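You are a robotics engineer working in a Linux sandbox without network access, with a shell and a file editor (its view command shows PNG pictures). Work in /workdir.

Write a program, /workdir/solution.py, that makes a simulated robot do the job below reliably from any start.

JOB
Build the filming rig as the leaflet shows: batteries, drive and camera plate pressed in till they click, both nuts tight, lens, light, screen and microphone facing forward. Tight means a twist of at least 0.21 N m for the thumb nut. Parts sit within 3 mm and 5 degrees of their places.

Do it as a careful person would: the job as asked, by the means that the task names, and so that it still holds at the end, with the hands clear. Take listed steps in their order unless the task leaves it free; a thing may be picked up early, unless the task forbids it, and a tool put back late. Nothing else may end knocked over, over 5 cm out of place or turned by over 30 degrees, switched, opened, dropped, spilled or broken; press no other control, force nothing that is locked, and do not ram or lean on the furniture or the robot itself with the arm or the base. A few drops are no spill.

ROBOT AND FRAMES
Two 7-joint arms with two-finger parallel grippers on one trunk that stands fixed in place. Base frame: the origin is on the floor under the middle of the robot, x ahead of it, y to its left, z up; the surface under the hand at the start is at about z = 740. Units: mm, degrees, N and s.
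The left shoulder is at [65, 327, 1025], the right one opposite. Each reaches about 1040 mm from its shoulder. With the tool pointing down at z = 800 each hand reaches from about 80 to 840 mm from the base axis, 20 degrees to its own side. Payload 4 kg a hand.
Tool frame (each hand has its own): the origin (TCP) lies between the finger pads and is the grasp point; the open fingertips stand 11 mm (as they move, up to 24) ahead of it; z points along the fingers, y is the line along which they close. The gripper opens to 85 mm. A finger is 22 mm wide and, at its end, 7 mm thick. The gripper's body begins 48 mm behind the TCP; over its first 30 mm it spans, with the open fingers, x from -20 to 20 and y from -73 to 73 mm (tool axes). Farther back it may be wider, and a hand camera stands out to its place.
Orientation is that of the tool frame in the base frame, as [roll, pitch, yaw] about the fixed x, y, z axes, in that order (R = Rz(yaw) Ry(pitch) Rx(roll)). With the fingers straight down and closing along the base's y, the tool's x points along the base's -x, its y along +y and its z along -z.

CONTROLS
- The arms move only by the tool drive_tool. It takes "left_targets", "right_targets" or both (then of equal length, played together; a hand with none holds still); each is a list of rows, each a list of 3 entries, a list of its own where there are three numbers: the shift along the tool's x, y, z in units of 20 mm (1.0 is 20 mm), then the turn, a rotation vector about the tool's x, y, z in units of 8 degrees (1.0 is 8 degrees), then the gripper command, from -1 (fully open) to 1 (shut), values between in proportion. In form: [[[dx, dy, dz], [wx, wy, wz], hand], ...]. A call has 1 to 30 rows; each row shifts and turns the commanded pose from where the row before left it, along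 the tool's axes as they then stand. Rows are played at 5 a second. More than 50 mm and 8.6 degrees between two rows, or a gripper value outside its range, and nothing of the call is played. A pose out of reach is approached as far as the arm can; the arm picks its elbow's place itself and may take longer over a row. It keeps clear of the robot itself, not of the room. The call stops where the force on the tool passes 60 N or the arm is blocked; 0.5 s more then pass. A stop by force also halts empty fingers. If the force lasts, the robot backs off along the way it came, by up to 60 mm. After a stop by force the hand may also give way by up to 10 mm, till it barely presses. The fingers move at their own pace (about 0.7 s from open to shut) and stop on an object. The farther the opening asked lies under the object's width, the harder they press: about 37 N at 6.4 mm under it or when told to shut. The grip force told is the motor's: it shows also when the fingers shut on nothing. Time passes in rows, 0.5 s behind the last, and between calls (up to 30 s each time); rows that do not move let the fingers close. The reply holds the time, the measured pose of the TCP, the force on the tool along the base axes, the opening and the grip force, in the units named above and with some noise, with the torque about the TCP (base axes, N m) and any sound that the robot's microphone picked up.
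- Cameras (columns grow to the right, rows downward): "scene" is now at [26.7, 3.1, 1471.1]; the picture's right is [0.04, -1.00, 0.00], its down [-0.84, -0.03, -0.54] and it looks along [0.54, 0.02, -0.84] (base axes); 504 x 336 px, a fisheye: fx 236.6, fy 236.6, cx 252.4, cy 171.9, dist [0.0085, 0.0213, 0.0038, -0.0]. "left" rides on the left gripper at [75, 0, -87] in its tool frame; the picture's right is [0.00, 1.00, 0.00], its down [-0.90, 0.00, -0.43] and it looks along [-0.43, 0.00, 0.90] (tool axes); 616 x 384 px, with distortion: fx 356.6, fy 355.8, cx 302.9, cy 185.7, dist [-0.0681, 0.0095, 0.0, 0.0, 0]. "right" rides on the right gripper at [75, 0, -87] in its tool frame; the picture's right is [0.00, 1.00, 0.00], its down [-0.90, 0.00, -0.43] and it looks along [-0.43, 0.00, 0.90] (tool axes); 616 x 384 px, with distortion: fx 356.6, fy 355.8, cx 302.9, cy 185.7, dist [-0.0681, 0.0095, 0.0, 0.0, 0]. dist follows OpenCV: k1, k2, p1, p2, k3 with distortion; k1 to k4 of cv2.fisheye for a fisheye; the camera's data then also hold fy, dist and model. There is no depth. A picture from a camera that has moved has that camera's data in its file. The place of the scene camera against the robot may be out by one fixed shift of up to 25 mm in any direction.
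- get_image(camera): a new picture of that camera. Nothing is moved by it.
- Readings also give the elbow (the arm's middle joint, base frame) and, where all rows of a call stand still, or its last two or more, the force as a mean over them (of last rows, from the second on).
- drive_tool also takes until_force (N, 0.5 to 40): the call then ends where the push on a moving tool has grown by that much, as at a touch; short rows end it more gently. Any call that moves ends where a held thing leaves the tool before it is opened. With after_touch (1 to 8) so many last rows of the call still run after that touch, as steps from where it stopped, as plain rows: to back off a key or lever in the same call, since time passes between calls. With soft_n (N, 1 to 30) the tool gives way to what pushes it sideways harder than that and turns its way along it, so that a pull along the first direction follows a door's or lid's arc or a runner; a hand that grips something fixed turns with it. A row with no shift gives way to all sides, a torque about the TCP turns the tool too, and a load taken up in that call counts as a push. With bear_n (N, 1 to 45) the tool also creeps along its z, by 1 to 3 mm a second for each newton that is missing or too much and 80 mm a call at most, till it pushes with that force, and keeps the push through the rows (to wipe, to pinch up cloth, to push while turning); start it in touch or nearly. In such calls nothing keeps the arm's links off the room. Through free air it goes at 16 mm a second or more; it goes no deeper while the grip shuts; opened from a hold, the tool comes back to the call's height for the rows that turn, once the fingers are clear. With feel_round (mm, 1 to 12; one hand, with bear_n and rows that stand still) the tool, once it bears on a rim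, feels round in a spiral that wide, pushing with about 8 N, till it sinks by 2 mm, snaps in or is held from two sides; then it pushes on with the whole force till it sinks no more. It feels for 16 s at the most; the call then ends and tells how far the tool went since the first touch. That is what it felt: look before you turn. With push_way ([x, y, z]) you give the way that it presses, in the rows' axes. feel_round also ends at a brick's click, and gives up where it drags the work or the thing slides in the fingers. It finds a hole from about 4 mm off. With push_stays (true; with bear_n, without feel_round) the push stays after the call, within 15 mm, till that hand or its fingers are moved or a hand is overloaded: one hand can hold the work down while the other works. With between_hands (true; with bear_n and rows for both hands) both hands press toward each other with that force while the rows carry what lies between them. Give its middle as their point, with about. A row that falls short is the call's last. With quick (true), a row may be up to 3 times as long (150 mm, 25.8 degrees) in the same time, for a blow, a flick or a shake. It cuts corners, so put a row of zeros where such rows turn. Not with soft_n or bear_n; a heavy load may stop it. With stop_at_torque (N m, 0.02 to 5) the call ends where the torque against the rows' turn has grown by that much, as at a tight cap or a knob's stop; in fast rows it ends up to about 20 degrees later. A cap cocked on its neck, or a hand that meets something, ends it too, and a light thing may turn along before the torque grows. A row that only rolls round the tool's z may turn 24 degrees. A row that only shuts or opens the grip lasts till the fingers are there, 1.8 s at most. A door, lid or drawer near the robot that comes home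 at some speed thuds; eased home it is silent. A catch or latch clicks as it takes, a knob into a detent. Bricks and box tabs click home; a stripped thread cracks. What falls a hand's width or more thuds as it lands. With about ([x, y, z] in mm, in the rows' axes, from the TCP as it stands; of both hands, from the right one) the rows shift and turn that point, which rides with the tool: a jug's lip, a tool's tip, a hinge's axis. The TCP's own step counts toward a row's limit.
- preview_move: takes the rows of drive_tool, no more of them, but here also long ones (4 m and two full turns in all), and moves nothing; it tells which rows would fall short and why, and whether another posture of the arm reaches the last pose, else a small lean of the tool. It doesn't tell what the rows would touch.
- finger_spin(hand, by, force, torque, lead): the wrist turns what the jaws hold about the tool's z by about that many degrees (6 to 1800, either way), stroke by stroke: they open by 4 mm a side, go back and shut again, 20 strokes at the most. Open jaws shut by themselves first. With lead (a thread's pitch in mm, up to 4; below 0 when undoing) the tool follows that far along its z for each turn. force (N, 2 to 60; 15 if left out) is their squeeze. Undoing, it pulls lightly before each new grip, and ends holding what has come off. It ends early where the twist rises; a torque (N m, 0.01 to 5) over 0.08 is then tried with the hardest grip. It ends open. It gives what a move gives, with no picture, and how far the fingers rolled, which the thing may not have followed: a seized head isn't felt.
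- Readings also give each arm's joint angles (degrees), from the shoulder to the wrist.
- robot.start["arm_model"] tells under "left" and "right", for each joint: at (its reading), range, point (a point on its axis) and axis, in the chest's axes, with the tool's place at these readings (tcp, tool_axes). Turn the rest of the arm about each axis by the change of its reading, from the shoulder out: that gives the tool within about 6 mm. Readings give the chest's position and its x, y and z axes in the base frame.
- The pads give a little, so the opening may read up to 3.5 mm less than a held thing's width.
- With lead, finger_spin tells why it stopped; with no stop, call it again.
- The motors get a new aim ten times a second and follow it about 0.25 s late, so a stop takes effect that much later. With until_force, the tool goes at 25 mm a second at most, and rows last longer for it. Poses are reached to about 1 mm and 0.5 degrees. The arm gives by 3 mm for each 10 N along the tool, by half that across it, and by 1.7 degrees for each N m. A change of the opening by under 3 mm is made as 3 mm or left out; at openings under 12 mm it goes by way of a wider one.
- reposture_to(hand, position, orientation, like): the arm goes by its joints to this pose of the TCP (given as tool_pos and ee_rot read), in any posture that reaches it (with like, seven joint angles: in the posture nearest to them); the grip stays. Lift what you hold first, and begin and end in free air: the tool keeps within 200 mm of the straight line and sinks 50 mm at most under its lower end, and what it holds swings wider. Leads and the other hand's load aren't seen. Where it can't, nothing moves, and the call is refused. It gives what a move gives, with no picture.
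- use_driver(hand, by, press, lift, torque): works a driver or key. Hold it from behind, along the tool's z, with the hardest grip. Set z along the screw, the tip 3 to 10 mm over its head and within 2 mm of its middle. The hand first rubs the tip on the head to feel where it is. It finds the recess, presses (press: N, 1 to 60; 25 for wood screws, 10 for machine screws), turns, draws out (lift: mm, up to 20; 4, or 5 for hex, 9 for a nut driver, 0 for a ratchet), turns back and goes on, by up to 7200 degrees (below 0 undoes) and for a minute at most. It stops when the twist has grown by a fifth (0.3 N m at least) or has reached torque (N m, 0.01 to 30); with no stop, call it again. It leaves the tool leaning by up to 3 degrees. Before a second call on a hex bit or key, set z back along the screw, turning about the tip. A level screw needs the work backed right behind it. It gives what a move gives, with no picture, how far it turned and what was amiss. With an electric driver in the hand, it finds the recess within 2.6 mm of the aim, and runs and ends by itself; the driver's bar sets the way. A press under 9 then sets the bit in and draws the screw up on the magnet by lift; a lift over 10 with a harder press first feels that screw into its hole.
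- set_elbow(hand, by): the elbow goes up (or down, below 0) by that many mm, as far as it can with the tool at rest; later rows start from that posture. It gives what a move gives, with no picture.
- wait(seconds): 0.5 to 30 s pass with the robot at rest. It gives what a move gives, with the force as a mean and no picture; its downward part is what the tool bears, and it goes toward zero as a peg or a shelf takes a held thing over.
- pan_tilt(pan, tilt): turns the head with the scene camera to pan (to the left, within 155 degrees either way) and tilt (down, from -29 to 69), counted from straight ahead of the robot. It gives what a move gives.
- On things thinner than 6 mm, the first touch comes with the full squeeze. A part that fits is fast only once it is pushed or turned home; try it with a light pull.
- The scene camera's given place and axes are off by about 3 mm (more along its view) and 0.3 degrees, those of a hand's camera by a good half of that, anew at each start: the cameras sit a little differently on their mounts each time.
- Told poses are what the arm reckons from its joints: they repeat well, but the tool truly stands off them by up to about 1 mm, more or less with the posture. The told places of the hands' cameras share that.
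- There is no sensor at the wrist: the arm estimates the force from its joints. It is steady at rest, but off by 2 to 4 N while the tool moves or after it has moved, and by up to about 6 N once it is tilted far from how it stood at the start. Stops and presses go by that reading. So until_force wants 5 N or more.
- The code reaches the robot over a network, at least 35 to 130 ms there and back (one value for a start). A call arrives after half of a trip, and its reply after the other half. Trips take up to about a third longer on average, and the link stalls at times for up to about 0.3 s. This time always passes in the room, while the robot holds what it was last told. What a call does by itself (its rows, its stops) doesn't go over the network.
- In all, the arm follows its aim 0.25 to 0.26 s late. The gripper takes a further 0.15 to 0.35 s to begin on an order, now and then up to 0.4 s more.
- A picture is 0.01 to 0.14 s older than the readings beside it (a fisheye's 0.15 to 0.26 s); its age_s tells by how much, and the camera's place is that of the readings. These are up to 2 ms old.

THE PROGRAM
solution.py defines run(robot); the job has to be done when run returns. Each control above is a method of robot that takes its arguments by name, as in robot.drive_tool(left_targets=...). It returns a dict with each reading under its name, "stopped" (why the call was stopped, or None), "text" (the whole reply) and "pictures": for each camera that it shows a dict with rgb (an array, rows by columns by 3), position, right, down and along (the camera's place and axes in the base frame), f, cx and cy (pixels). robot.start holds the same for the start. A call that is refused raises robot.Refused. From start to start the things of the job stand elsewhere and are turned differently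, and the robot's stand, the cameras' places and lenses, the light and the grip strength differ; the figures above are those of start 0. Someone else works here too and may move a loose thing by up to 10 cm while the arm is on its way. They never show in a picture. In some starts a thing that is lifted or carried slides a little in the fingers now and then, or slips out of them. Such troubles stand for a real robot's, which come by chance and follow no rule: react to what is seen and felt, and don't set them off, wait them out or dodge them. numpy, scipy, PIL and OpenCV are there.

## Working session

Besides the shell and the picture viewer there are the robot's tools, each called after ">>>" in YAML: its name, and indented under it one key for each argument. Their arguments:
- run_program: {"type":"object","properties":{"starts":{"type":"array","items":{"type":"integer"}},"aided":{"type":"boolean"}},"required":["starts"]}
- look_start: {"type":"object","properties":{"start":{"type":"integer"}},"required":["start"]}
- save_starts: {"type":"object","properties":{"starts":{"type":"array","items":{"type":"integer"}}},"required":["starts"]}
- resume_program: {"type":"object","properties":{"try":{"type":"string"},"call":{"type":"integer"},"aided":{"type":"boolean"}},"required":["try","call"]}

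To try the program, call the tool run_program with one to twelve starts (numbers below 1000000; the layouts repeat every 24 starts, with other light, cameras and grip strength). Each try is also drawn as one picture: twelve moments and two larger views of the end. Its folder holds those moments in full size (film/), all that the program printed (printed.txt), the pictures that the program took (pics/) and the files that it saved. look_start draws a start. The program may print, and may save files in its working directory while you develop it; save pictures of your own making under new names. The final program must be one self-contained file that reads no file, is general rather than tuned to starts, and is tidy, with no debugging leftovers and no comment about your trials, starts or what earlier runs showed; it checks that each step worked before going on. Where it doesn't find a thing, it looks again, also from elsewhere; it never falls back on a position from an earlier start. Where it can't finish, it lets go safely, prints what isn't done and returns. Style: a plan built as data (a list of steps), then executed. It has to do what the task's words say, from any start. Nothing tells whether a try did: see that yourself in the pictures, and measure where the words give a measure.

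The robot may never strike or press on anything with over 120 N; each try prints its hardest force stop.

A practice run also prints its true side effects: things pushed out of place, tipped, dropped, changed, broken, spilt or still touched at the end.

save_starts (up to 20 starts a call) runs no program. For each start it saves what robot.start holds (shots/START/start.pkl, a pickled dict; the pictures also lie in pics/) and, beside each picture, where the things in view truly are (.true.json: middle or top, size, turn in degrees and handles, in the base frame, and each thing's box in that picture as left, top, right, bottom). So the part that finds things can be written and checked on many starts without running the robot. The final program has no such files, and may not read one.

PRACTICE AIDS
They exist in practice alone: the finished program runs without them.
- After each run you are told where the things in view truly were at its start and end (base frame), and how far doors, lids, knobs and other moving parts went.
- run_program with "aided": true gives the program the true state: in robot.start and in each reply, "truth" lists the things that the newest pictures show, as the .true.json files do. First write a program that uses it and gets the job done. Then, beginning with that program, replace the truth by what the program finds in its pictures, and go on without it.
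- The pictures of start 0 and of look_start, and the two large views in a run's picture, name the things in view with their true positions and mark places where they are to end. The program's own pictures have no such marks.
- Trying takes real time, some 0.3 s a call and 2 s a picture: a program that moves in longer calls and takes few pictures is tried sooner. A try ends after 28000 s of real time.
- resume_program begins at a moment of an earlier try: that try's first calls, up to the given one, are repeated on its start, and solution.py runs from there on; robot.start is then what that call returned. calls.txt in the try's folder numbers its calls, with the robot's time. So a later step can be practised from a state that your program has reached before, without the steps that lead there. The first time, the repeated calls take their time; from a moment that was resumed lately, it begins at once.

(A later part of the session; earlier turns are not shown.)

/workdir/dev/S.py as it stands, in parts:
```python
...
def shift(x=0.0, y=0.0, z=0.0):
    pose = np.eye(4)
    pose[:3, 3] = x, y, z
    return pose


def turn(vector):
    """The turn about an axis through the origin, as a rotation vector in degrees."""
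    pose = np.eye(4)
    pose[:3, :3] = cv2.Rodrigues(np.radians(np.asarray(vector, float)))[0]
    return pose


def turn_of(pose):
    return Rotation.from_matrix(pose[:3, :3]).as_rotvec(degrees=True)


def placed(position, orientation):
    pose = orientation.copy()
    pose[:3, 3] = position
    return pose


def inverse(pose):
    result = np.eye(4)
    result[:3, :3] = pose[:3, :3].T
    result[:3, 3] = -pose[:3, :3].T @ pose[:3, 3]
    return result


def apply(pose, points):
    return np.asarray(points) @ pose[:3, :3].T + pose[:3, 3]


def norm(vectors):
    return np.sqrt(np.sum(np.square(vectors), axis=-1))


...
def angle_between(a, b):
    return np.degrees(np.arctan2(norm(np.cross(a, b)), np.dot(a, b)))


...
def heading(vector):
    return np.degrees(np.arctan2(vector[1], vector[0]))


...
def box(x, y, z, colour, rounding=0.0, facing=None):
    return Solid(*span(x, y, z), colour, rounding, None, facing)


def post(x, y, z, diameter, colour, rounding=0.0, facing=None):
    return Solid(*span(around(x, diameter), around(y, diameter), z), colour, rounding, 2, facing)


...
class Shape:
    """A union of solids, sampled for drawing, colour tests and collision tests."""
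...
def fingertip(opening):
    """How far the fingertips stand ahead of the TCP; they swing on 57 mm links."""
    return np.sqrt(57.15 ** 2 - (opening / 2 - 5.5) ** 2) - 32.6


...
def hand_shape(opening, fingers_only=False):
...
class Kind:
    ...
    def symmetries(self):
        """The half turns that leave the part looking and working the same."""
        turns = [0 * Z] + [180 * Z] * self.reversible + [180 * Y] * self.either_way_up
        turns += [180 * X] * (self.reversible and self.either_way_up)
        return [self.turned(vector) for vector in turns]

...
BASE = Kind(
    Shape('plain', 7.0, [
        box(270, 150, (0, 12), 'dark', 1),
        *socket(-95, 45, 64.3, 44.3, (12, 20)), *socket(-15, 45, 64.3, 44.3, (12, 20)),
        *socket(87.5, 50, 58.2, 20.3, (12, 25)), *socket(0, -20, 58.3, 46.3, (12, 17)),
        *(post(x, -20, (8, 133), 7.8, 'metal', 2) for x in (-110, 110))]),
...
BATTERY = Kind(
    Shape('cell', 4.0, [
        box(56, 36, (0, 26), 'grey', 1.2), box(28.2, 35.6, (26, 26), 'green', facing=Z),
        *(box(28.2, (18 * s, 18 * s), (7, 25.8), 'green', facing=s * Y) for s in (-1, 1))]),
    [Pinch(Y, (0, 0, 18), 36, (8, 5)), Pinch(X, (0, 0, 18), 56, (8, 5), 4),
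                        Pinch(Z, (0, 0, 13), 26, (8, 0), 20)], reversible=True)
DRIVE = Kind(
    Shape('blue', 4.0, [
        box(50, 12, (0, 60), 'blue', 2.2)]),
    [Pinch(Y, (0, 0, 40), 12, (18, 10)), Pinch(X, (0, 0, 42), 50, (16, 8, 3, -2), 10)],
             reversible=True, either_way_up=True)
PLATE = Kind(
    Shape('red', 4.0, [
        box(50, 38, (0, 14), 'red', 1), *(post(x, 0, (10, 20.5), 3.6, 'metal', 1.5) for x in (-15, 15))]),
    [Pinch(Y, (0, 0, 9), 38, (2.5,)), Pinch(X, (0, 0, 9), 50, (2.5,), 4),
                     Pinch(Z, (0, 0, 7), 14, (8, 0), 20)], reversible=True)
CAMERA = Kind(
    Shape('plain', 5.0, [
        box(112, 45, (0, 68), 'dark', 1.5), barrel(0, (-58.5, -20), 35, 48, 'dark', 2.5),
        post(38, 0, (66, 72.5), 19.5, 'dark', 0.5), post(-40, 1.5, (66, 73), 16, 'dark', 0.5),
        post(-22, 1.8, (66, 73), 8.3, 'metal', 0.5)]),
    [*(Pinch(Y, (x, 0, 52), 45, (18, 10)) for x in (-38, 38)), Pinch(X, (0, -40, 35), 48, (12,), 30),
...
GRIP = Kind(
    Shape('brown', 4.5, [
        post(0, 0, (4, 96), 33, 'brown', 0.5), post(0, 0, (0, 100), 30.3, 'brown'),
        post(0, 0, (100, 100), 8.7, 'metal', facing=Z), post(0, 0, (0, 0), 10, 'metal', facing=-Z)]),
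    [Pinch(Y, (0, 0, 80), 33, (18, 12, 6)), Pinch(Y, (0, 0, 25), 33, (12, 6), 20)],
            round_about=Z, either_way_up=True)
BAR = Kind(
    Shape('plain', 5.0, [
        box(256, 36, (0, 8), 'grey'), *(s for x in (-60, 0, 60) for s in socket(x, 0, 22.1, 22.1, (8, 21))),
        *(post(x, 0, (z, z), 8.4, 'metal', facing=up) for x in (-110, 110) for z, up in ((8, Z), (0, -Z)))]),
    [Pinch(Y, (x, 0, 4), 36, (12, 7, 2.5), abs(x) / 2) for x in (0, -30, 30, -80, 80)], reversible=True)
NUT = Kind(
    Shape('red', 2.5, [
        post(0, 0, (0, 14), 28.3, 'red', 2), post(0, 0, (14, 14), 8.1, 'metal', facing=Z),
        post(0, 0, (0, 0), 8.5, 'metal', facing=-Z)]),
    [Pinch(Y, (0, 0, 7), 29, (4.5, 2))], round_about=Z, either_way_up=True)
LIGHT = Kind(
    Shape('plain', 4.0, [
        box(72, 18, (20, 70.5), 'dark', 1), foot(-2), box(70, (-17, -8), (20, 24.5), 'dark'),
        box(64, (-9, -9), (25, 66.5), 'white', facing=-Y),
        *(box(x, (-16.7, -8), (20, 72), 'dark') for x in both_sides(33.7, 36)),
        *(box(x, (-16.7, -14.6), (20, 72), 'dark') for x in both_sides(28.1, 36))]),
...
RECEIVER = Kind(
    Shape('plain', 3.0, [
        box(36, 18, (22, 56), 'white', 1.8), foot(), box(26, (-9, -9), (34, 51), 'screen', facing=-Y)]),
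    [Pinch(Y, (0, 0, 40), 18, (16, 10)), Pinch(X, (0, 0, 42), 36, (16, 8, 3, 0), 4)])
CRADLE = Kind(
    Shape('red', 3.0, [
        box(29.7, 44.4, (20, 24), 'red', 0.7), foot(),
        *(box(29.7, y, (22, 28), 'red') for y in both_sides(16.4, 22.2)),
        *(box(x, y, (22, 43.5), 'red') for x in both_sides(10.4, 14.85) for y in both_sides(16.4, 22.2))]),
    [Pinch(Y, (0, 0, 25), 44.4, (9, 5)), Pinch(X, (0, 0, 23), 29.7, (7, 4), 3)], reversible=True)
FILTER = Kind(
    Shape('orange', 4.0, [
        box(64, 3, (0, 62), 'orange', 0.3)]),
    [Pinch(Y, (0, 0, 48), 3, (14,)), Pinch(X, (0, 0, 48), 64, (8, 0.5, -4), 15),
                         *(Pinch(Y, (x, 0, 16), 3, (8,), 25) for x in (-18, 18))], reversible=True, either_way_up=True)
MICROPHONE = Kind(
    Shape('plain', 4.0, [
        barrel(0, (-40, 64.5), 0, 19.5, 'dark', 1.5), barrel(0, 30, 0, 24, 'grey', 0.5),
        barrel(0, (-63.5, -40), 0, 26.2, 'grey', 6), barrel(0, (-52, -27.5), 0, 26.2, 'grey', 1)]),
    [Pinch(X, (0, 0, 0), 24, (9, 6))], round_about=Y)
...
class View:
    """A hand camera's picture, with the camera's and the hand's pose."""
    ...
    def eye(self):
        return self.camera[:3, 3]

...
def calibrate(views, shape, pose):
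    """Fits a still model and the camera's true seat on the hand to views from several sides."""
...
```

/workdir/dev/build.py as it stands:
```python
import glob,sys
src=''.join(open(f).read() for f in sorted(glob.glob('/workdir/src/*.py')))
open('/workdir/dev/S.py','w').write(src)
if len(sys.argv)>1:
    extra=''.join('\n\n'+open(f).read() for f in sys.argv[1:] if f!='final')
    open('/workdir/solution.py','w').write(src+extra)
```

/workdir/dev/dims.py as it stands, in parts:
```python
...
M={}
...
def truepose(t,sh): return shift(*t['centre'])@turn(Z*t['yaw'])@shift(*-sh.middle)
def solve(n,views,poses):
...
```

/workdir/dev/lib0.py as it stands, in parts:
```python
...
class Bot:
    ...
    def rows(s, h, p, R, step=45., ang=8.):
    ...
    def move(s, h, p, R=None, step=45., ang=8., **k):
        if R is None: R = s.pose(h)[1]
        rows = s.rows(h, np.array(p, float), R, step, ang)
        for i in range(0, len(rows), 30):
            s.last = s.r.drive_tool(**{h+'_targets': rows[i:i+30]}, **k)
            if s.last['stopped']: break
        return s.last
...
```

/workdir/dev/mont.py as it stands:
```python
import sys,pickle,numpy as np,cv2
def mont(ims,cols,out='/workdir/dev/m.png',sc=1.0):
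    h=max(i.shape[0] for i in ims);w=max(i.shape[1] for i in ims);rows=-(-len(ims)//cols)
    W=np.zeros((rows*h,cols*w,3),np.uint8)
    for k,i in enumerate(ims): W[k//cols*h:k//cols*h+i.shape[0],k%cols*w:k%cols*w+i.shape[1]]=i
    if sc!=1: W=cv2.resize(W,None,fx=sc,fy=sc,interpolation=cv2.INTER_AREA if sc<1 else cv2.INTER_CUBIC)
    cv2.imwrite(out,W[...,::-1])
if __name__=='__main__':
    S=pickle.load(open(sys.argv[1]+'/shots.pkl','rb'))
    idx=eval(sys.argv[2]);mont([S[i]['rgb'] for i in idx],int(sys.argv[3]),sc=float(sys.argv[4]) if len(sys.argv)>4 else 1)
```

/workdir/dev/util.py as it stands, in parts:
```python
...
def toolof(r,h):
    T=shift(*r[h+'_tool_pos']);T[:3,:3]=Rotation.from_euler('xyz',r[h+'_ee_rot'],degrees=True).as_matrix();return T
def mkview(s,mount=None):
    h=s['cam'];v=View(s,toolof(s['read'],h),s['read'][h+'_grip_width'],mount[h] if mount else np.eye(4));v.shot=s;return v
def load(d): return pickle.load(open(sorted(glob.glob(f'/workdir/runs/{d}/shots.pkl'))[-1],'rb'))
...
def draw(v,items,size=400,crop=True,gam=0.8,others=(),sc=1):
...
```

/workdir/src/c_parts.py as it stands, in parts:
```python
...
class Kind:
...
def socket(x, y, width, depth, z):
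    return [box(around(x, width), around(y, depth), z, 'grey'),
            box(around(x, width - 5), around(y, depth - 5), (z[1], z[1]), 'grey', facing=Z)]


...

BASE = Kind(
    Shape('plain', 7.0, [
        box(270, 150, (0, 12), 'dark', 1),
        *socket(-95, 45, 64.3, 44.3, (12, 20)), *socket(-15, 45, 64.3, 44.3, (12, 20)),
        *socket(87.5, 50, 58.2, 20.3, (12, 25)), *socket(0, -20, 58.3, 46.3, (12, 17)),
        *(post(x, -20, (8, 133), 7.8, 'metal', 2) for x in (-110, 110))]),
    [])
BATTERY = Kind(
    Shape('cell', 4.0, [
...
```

View /workdir/start0/pics/000_scene.png

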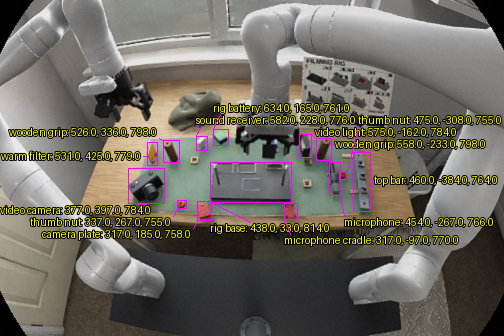

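```bash
cd /workdir && export OMP_NUM_THREADS=1 && cat > dev/t.py <<'E'
from dims import *
import dims
def mk(n,p): return Shape('plain',4.03,M[n][1](NS(**p)))
dims.mk=mk
n='rig base'
S=load('006_start0')
ss=[s for s in S if s['tag']==n]+[s for k in range(24,30) for s in load(f'007_start{k}') if s['tag']=='cal']
V=[mkview(s) for s in ss]
for init in (dict(t=16,dx=85,bh=24,dh=29,ph=21,b1=-95,b2=-15),dict(t=14,dx=85,bh=24,dh=29,ph=21,b1=-95,b2=-15),dict(t=12,dx=85,bh=22,dh=27,ph=19,b1=-95,b2=-15)):
    M[n][0].update(init)
    sh=mk(n,M[n][0])
    P=[dims.truepose([t for t in s['truth'] if t['name']==n][0],sh) for s in ss]
    sh,Q=solve(n,V,P)
    print(np.array([(inverse(a)@b)[:3,3] for a,b in zip(P,Q)])[:,2].round(1))
    print(np.mean([fit([v],sh,q,tolerances=(.3,))[1] for v,q in zip(V,Q)]))
E
python3 dev/t.py
```

```text
rig base t=14.8 b1=-95.3 b2=-15.0 by=45.8 bw=64.4 bd=44.3 bh=22.0 dx=85.3 dy=49.9 dw=58.3 dd=20.2 dh=27.2 px=-0.0 py=-20.2 pw=58.3 pd=46.2 ph=18.9 wall=2.4 r1=-110.4 r2=110.1 ry=-20.5 rd=7.6 rr=2.9
[-2.8 -2.1 -2.3 -2.  -2.  -1.8  0.5  0.8  1.2 -1.   0.1 -0.5 -2.6 -1.8 -1.5 -0.4  0.9  0.5  0.6  0.6  1.4  3.2  3.6  2.4 -2.  -0.4 -1.2  2.4  3.5  2.5 -0.4 -0.1  0.4
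  4.5  5.3  5.8  3.1  3.7  3.4  2.8  2.3  1.5]
0.6831902642093278
rig base t=14.3 b1=-95.1 b2=-15.1 by=46.0 bw=64.2 bd=44.2 bh=22.1 dx=84.9 dy=50.0 dw=58.1 dd=20.2 dh=27.3 px=-0.1 py=-19.9 pw=58.1 pd=46.1 ph=19.1 wall=2.4 r1=-110.0 r2=109.6 ry=-20.1 rd=7.6 rr=2.8
[-2.5 -1.5 -2.4 -1.9 -1.5 -1.6  1.1  1.3  1.5 -0.7  0.5  0.3 -1.7 -1.4 -2.  -0.   1.4  1.3  0.5 -0.7  1.5  4.   4.   2.9 -2.1  0.6 -1.   3.2  3.9  2.9  0.6  0.3  0.7
  4.9  5.8  6.5  3.9  4.   3.4  3.   2.7  2.6]
0.681202245380457
rig base t=14.1 b1=-95.1 b2=-15.1 by=45.9 bw=64.2 bd=44.2 bh=21.9 dx=84.9 dy=49.9 dw=58.1 dd=20.2 dh=27.1 px=-0.1 py=-20.0 pw=58.1 pd=46.1 ph=19.0 wall=2.4 r1=-110.1 r2=109.6 ry=-20.1 rd=7.6 rr=3.0
[-2.3 -1.3 -2.2 -1.7 -1.3 -1.5  1.3  1.4  1.3 -0.5  0.7  0.5 -1.5 -1.5 -1.9  0.1  1.6  1.5  0.8 -0.4  1.8  4.1  4.2  3.  -1.8  0.4 -0.7  3.2  4.1  3.   0.8  0.4  0.9
  5.   6.   6.6  3.9  4.2  3.6  3.1  2.9  2.8]
0.6800415984624869
```

```bash
cd /workdir && export OMP_NUM_THREADS=1 && python3 - <<'E'
import re
s=open('src/c_parts.py').read()
a=s.index("BASE = Kind(");b=s.index("BATTERY = Kind(")
s=s[:a]+'''BASE = Kind(
    Shape('plain', 7.0, [
        box(270, 150, (0, 14), 'dark', 1),
        *socket(-95, 46, 64.2, 44.2, (14, 22)), *socket(-15, 46, 64.2, 44.2, (14, 22)),
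        *socket(85, 50, 58.2, 20.2, (14, 27)), *socket(0, -20, 58.2, 46.2, (14, 19)),
        *(post(x, -20, (8, 133), 7.7, 'metal', 3) for x in (-110, 110))]),
    [])
'''+s[b:]
open('src/c_parts.py','w').write(s)
E
python3 dev/build.py; cat > dev/t.py <<'E'
from util import *
S=load('006_start0')
out=[]
for i in (23,24,25,51,52,26):
    s=S[i];v=mkview(s);o='left' if s['cam']=='right' else 'right'
    T=toolof(s['read'],o);print(i,s['cam'],apply(inverse(T),v.eye))
    out.append(draw(v,[(Shape('plain',5.,hand_shape(round(s['read'][o+'_grip_width'])).solids),T)],crop=False,gam=.6))
mont(out,2,sc=1.2)
E
python3 dev/t.py
```

```text
23 right [  1.08 151.36  12.13]
24 right [151.69  21.91  12.47]
25 right [ -12.43 -147.61   12.42]
51 right [ -0.61 165.78  13.29]
52 right [166.3    0.68  13.4 ]
26 right [-12.45  30.23 164.14]
```

View /workdir/dev/m.png

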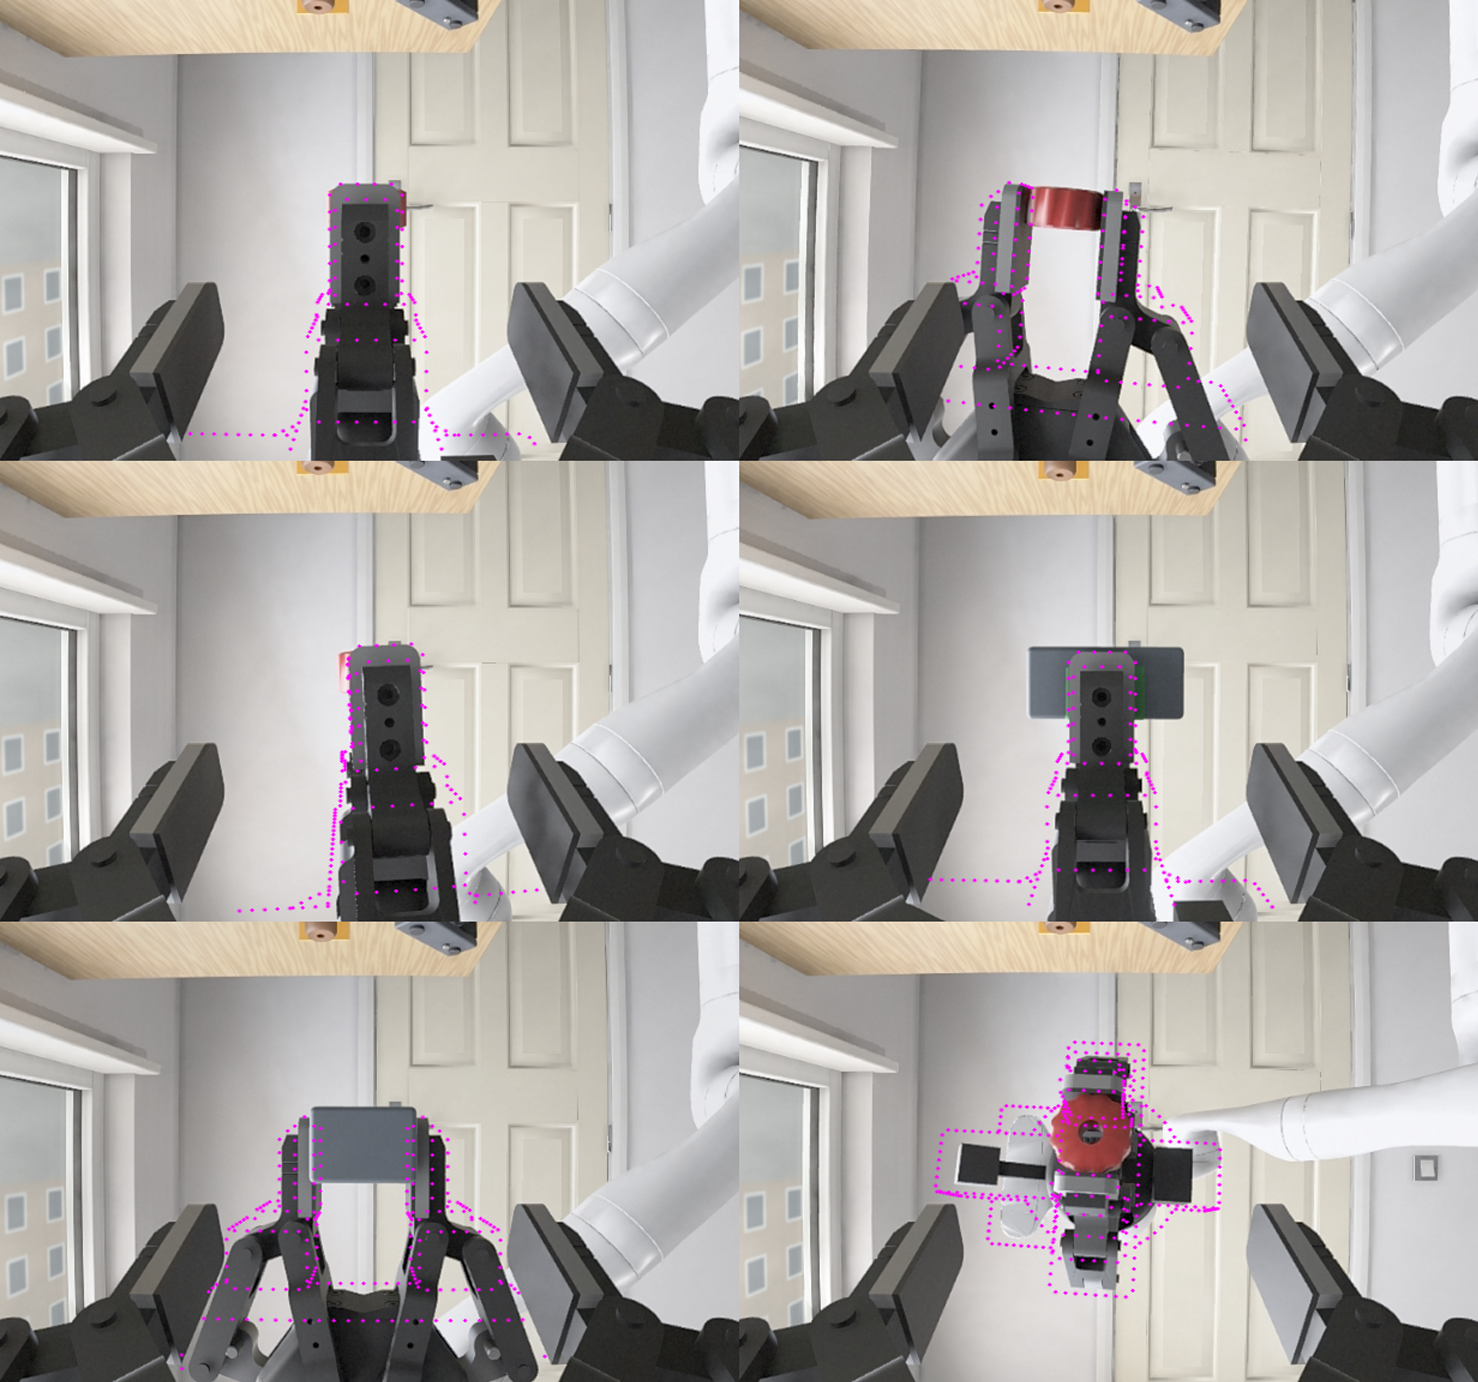

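```bash
cd /workdir && cat > src/f_motion.py <<'E'


# ------------------------------------------------------------------------------ motion

UPPER_ARM, FOREARM, WRIST_TO_TCP = 420.8, 314.4, 309.5
SIDES = {'left': 1, 'right': -1}
WIDE_OPEN = 85.0


class Setback(Exception):
    """A move or a step did not go as planned."""


def pointing_down(yaw, lean=0.0):
    """The tool's orientation with its camera toward yaw and its fingers leaning that way."""
    return turn(yaw * Z) @ turn(-lean * Y) @ turn(180 * X)


def shoulder(hand):
    return np.array([60.0, 330.0 * SIDES[hand], 1025.0])


def posture(hand, tool):
    """The joint angles that reach a tool pose with the elbow at its highest, and the arm's stretch."""
    wrist = apply(tool, -WRIST_TO_TCP * Z) - shoulder(hand)
    stretch, bearing, side = norm(wrist), heading(wrist), SIDES[hand]
    cosines = [(UPPER_ARM ** 2 + stretch ** 2 - FOREARM ** 2) / (2 * UPPER_ARM * stretch),
               (stretch ** 2 - UPPER_ARM ** 2 - FOREARM ** 2) / (2 * UPPER_ARM * FOREARM)]
    rise, bend = np.degrees(np.arccos(np.clip(cosines, -1, 1)))
    pitch = angle_between(wrist, Z) - rise
    left_over = inverse(turn(bearing * Z) @ turn((pitch + bend) * Y)) @ tool
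    twist, nod = heading(left_over[:, 2]), angle_between(left_over[:3, 2], Z)
    roll = -heading(left_over[2])
    return np.array([-side * bearing, pitch, 0.0, bend, side * twist, nod, side * roll]), stretch


def strain(hand, tool):
    """How awkward a tool pose is for the arm; infinite where it is out of reach."""
    joints, stretch = posture(hand, tool)
    spare = np.array([(stretch - 255) / 4, (728 - stretch) / 2, 115 - joints[5], 168 - abs(joints[6]),
                      120 - abs(joints[0]), 120 - abs(joints[4]), joints[5] - 4])
    return np.inf if spare.min() < 0 else 30 * np.sum(np.exp(-spare / 7))


class Arm:
    """One arm with its gripper and camera. aim is the pose that the rows have commanded."""

    def __init__(self, robot, hand):
        self.robot, self.hand, self.reply = robot, hand, robot.start
        self.aim, self.opening = self.pose, min(self.width, WIDE_OPEN)
        self.mount = np.eye(4)

    def reading(self, name):
        return np.array(self.reply[f'{self.hand}_{name}'], float)

    @property
    def pose(self):
        pose = shift(*self.reading('tool_pos'))
        pose[:3, :3] = Rotation.from_euler('xyz', self.reading('ee_rot'), degrees=True).as_matrix()
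        return pose

    @property
    def width(self):
        return float(self.reading('grip_width'))

    def row(self, move=np.eye(4)):
        return [(move[:3, 3] / 20).tolist(), (turn_of(move) / 8).tolist(), 1 - 2 * self.opening / WIDE_OPEN]

    def rows_to(self, goal, stride):
        """Rows along the straight line from the aim to the goal."""
        start, way, twist = self.aim, goal[:3, 3] - self.aim[:3, 3], turn_of(inverse(self.aim) @ goal)
        count = int(max(norm(way) / stride, norm(twist) / min(stride, 8))) + 1
        poses = [shift(*(share * way)) @ start @ turn(share * twist) for share in np.linspace(0, 1, count + 1)]
        return [self.row(inverse(a) @ b) for a, b in zip(poses, poses[1:])]

    def play(self, rows, goal=None, **options):
        """Plays rows. The aim becomes the goal if they get through, else where the tool stands."""
        for first in range(0, len(rows), 30):
            self.reply = self.robot.drive_tool(**{f'{self.hand}_targets': rows[first:first + 30]}, **options)
            if self.reply['stopped']:
                goal = None
                break
        self.aim = self.pose if goal is None else goal
        return not self.reply['stopped']

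    def line(self, goal, stride=45.0, **options):
        """Moves straight to a pose; tells whether nothing stopped it."""
        return self.play(self.rows_to(goal, stride), goal, **options)

    def swing_to(self, goal):
        """Moves through free air by the joints, ending with the elbow up."""
        orientation = Rotation.from_matrix(goal[:3, :3]).as_euler('xyz', degrees=True)
        self.reply = self.robot.reposture_to(hand=self.hand, position=goal[:3, 3].tolist(),
                                             orientation=orientation.tolist(), like=posture(self.hand, goal)[0].tolist())
        self.aim = self.pose

    def set_opening(self, opening):
        self.opening = float(np.clip(opening, 0, WIDE_OPEN))
        self.play([self.row()] * 2, self.aim)

    def look(self):
        self.play([self.row()], self.aim)
        picture = self.robot.get_image(camera=self.hand)['pictures'][self.hand]
        return View(picture, self.pose, self.width, self.mount)
E
cat > dev/x1.py <<'E'
import pickle,time,os
np.set_printoptions(precision=2,suppress=True,linewidth=170)
def log(*a):
    with open('log.txt','a') as f: print(*a,file=f)
class Spy:
    def __init__(s,r): s.r=r;s.start=r.start;s.truth={};s.shots=[];s.last=r.start;s.tag=''
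    def __getattr__(s,n):
        def f(**k):
            t=time.time();d=getattr(s.r,n)(**k)
            if n=='get_image':
                p=dict(d['pictures'][k['camera']]);p.update(truth=d.get('truth'),cam=k['camera'],tag=s.tag,read={k:v for k,v in s.last.items() if k not in('pictures','text','truth','arm_model')});s.shots.append(p);s.T=d.get('truth')
            else:
                s.last=d
                with open('text.txt','a') as g: print('##',s.tag,n,{a:(len(b) if 'targets' in a else np.round(b,1) if isinstance(b,list) else b) for a,b in k.items()},round(time.time()-t,1),'\n',d['text'],file=g)
            return d
        return f
KN={'rig base':BASE,'rig battery':BATTERY,'video drive':DRIVE,'camera plate':PLATE,'video camera':CAMERA,'wooden grip':GRIP,'top bar':BAR,'thumb nut':NUT,'video light':LIGHT,'sound receiver':RECEIVER,'microphone cradle':CRADLE,'warm filter':FILTER,'microphone':MICROPHONE}
def truepose(t): return shift(*t['centre'])@turn(Z*t['yaw'])@shift(*-KN[t['name']].shape.middle)
def st(a,w=''): log('   ',w,a.pose[:3,3],a.reading('contact_force'),a.reading('torque'),a.width,a.reply['stopped'],a.reply['clock'])
def run(robot):
    r=Spy(robot)
    try: go(r)
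    finally: pickle.dump(r.shots,open('shots.pkl','wb'))
def go(r):
    A={h:Arm(r,h) for h in SIDES};T0=r.start['truth']
    park={h:shift(380,560*s,1100)@pointing_down(0) for h,s in SIDES.items()}
    for h,a in A.items(): a.swing_to(park[h]);log(h,a.reading('joint angles'),posture(h,park[h]));st(a)
    B=truepose([t for t in T0 if t['name']=='rig base'][0])
    for h,a in A.items():
        V=[]
        for f in (-120,0,120):
            p=B[:3,3]+[-20,SIDES[h]*40,177];a.swing_to(shift(*p)@pointing_down(heading(p-shoulder(h))+f));st(a);V.append(a.look());st(a)
        B,a.mount=calibrate(V,BASE.shape,B);a.B=B;log(h,B[:3,3],turn_of(B),a.mount[:3,3],turn_of(a.mount))
        a.swing_to(park[h])
    steps=[('rig battery',0,(-95,46,14),(12,0,18),0),('rig battery',1,(-15,46,14),(0,0,18),0),('video drive',0,(85,50,14),(0,0,40),0),('camera plate',0,(0,-20,14),(0,0,9),0),
      ('video camera',0,(0,-20,28),(-38,0,52),0),('wooden grip',0,(-110,-20,14),(0,0,80),0),('wooden grip',1,(110,-20,14),(0,0,80),0),('top bar',0,(0,-20,114),(0,0,4),2),
      ('thumb nut',0,(-110,-20,122),(0,0,7),0),('thumb nut',1,(110,-20,122),(0,0,7),0),('microphone cradle',0,(60,-20,122),(0,0,25),0),('sound receiver',0,(0,-20,122),(0,0,40),0),('video light',0,(-60,-18,122),(0,0,52),0),
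      ('warm filter',0,(-60,-18-11.8,122+24.5),(0,0,48),-1),('microphone',0,(60,-20,122+38),(0,0,0),0)]
    prev=None
    for n,i,seat,pt,di in steps:
        r.tag=n;K=KN[n];t=[t for t in T0 if t['name']==n][i];P=truepose(t);h='left' if P[1,3]>0 else 'right';a=A[h];pin=K.pinches[0]
        if prev and prev is not a: prev.swing_to(park[prev.hand])
        prev=a;log(n,h)
        B=shift(a.B[0,3],a.B[1,3],748)@turn(Z*heading(a.B[:3,0]));Q=B@shift(*seat)
        depth=pin.depths[di] if di>=0 else -3
        if K.round_about is Z: P=placed(P[:3,3],Q)
        opts=[]
        for f in (0,180):
            g=shift(*pt)@pointing_down(f+(90 if pin.closing is X else 0))@shift(0,0,depth-fingertip(pin.width))
            for s in K.symmetries[:1+K.reversible]: opts.append((strain(h,P@s@g)+strain(h,Q@g),len(opts),P@s@g,Q@g))
        c,_,G,H=min(opts);log('  ',c)
        up=lambda T,z:shift(0,0,z)@T
        high=lambda T:up(T,max(40,(1060 if K is MICROPHONE else 1020)-T[2,3]))
        a.swing_to(high(G));a.opening=pin.width+16;a.line(up(G,70));a.look();a.line(up(G,15));a.line(G,8,until_force=8);st(a,'down');a.set_opening(0);st(a,'grip');a.line(up(G,30),8);a.line(high(G))
        a.swing_to(high(H));hv={GRIP:130,BAR:35,FILTER:65}.get(K,30)
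        a.line(up(H,hv));a.look();st(a,'hover')
        t=min((t for t in r.T if t['name']==n),key=lambda t:norm(np.array(t['centre'])-a.pose[:3,3]));e=np.array(t['centre'])-apply(up(Q,hv),K.shape.middle);log('   err',e,t['yaw'],t['tilt'])
        if norm(e[:2])>1.2: H=shift(-e[0],-e[1],0)@H;a.line(up(H,hv))
        log('   goal',H[:3,3])
        a.line(up(H,-4),5 if K is GRIP else 3,until_force=6);st(a,'touch')
        if K is NUT:
            for k in range(3):
                a.reply=r.finger_spin(hand=h,by=720,force=20,torque=0.25,lead=1.25);a.aim=a.pose;a.opening=a.width;st(a,'spin');a.look()
                log('   ',[t for t in r.T if t['name'] in(n,'rig base')])
                if 'twist' in r.last['text']: break
        else:
            for F in ((8,20,40) if K in (BATTERY,DRIVE,PLATE) else (8,20)):
                a.play([a.row()]*4,bear_n=F);st(a,f'bear{F}')
            a.line(up(a.aim,1));st(a,'ease')
        a.set_opening(pin.width+12);st(a,'open');a.line(up(a.aim,50),15);a.look()
        t=min((t for t in r.T if t['name']==n),key=lambda t:norm(np.array(t['centre'])-a.pose[:3,3]));log('   end',apply(inverse(B),truepose(t)[:3,3]),t['yaw'],t['tilt'],t['foot_top_z'],[(t['centre'],t['yaw']) for t in r.T if t['name']=='rig base'])
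        a.line(high(a.aim))
    a.swing_to(park[h])
E
python3 dev/build.py dev/x1.py
```

```text
(no output)
```

>>> run_program:
  starts: [0]
  aided: true

```text
start 0: the program ran to its end; ended at 943 s after 382 calls; force stops 0; side effects: none; picture: runs/008_start0/film.png
truly, at the start (base frame, mm): rig base middle [438.0, 33.0, 814.0], turned -89.0 degrees; wooden grip middle [526.0, 336.0, 798.0], turned -68.0 degrees; wooden grip middle [558.0, -233.0, 798.0], turned 106.0 degrees; video camera middle [377.0, 397.0, 784.0], turned -45.0 degrees; top bar middle [460.0, -384.0, 764.0], turned 173.0 degrees; video light middle [575.0, -162.0, 784.0], turned -173.0 degrees; warm filter middle [531.0, 425.0, 779.0], turned 1.0 degrees; sound receiver middle [582.0, 228.0, 776.0], turned 151.0 degrees; microphone cradle middle [317.0, -97.0, 770.0], turned -83.0 degrees; microphone middle [454.0, -267.0, 766.0], turned -89.0 degrees; rig battery middle [634.0, 165.0, 761.0], turned 39.0 degrees; thumb nut middle [337.0, 267.0, 755.0], turned -31.0 degrees; rig battery middle [622.0, 74.0, 761.0], turned -152.0 degrees; thumb nut middle [475.0, -308.0, 755.0], turned -86.0 degrees; video drive middle [590.0, -54.0, 778.0], turned 1.0 degrees; camera plate middle [317.0, 185.0, 758.0], turned -161.0 degrees
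truly, at the end (base frame, mm): rig base middle [438.0, 33.0, 814.0], turned -89.0 degrees; wooden grip middle [416.0, 142.0, 814.0], turned -70.0 degrees; wooden grip middle [420.0, -78.0, 814.0], turned 109.0 degrees; video camera middle [400.0, 32.0, 814.0], turned -89.0 degrees; top bar middle [418.0, 33.0, 874.0], turned -89.0 degrees; video light middle [416.0, 92.0, 908.0], turned -89.0 degrees; warm filter middle [408.0, 92.0, 929.0], turned -89.0 degrees; sound receiver middle [418.0, 32.0, 900.0], turned -89.0 degrees; microphone middle [420.0, -27.0, 912.0], turned -89.0 degrees; rig battery middle [482.0, 129.0, 777.0], turned -89.0 degrees; thumb nut middle [416.0, 143.0, 879.0], turned -39.0 degrees; rig battery middle [484.0, 49.0, 777.0], turned 91.0 degrees; thumb nut middle [420.0, -77.0, 879.0], turned -75.0 degrees; video drive middle [490.0, -51.0, 794.0], turned 91.0 degrees
```

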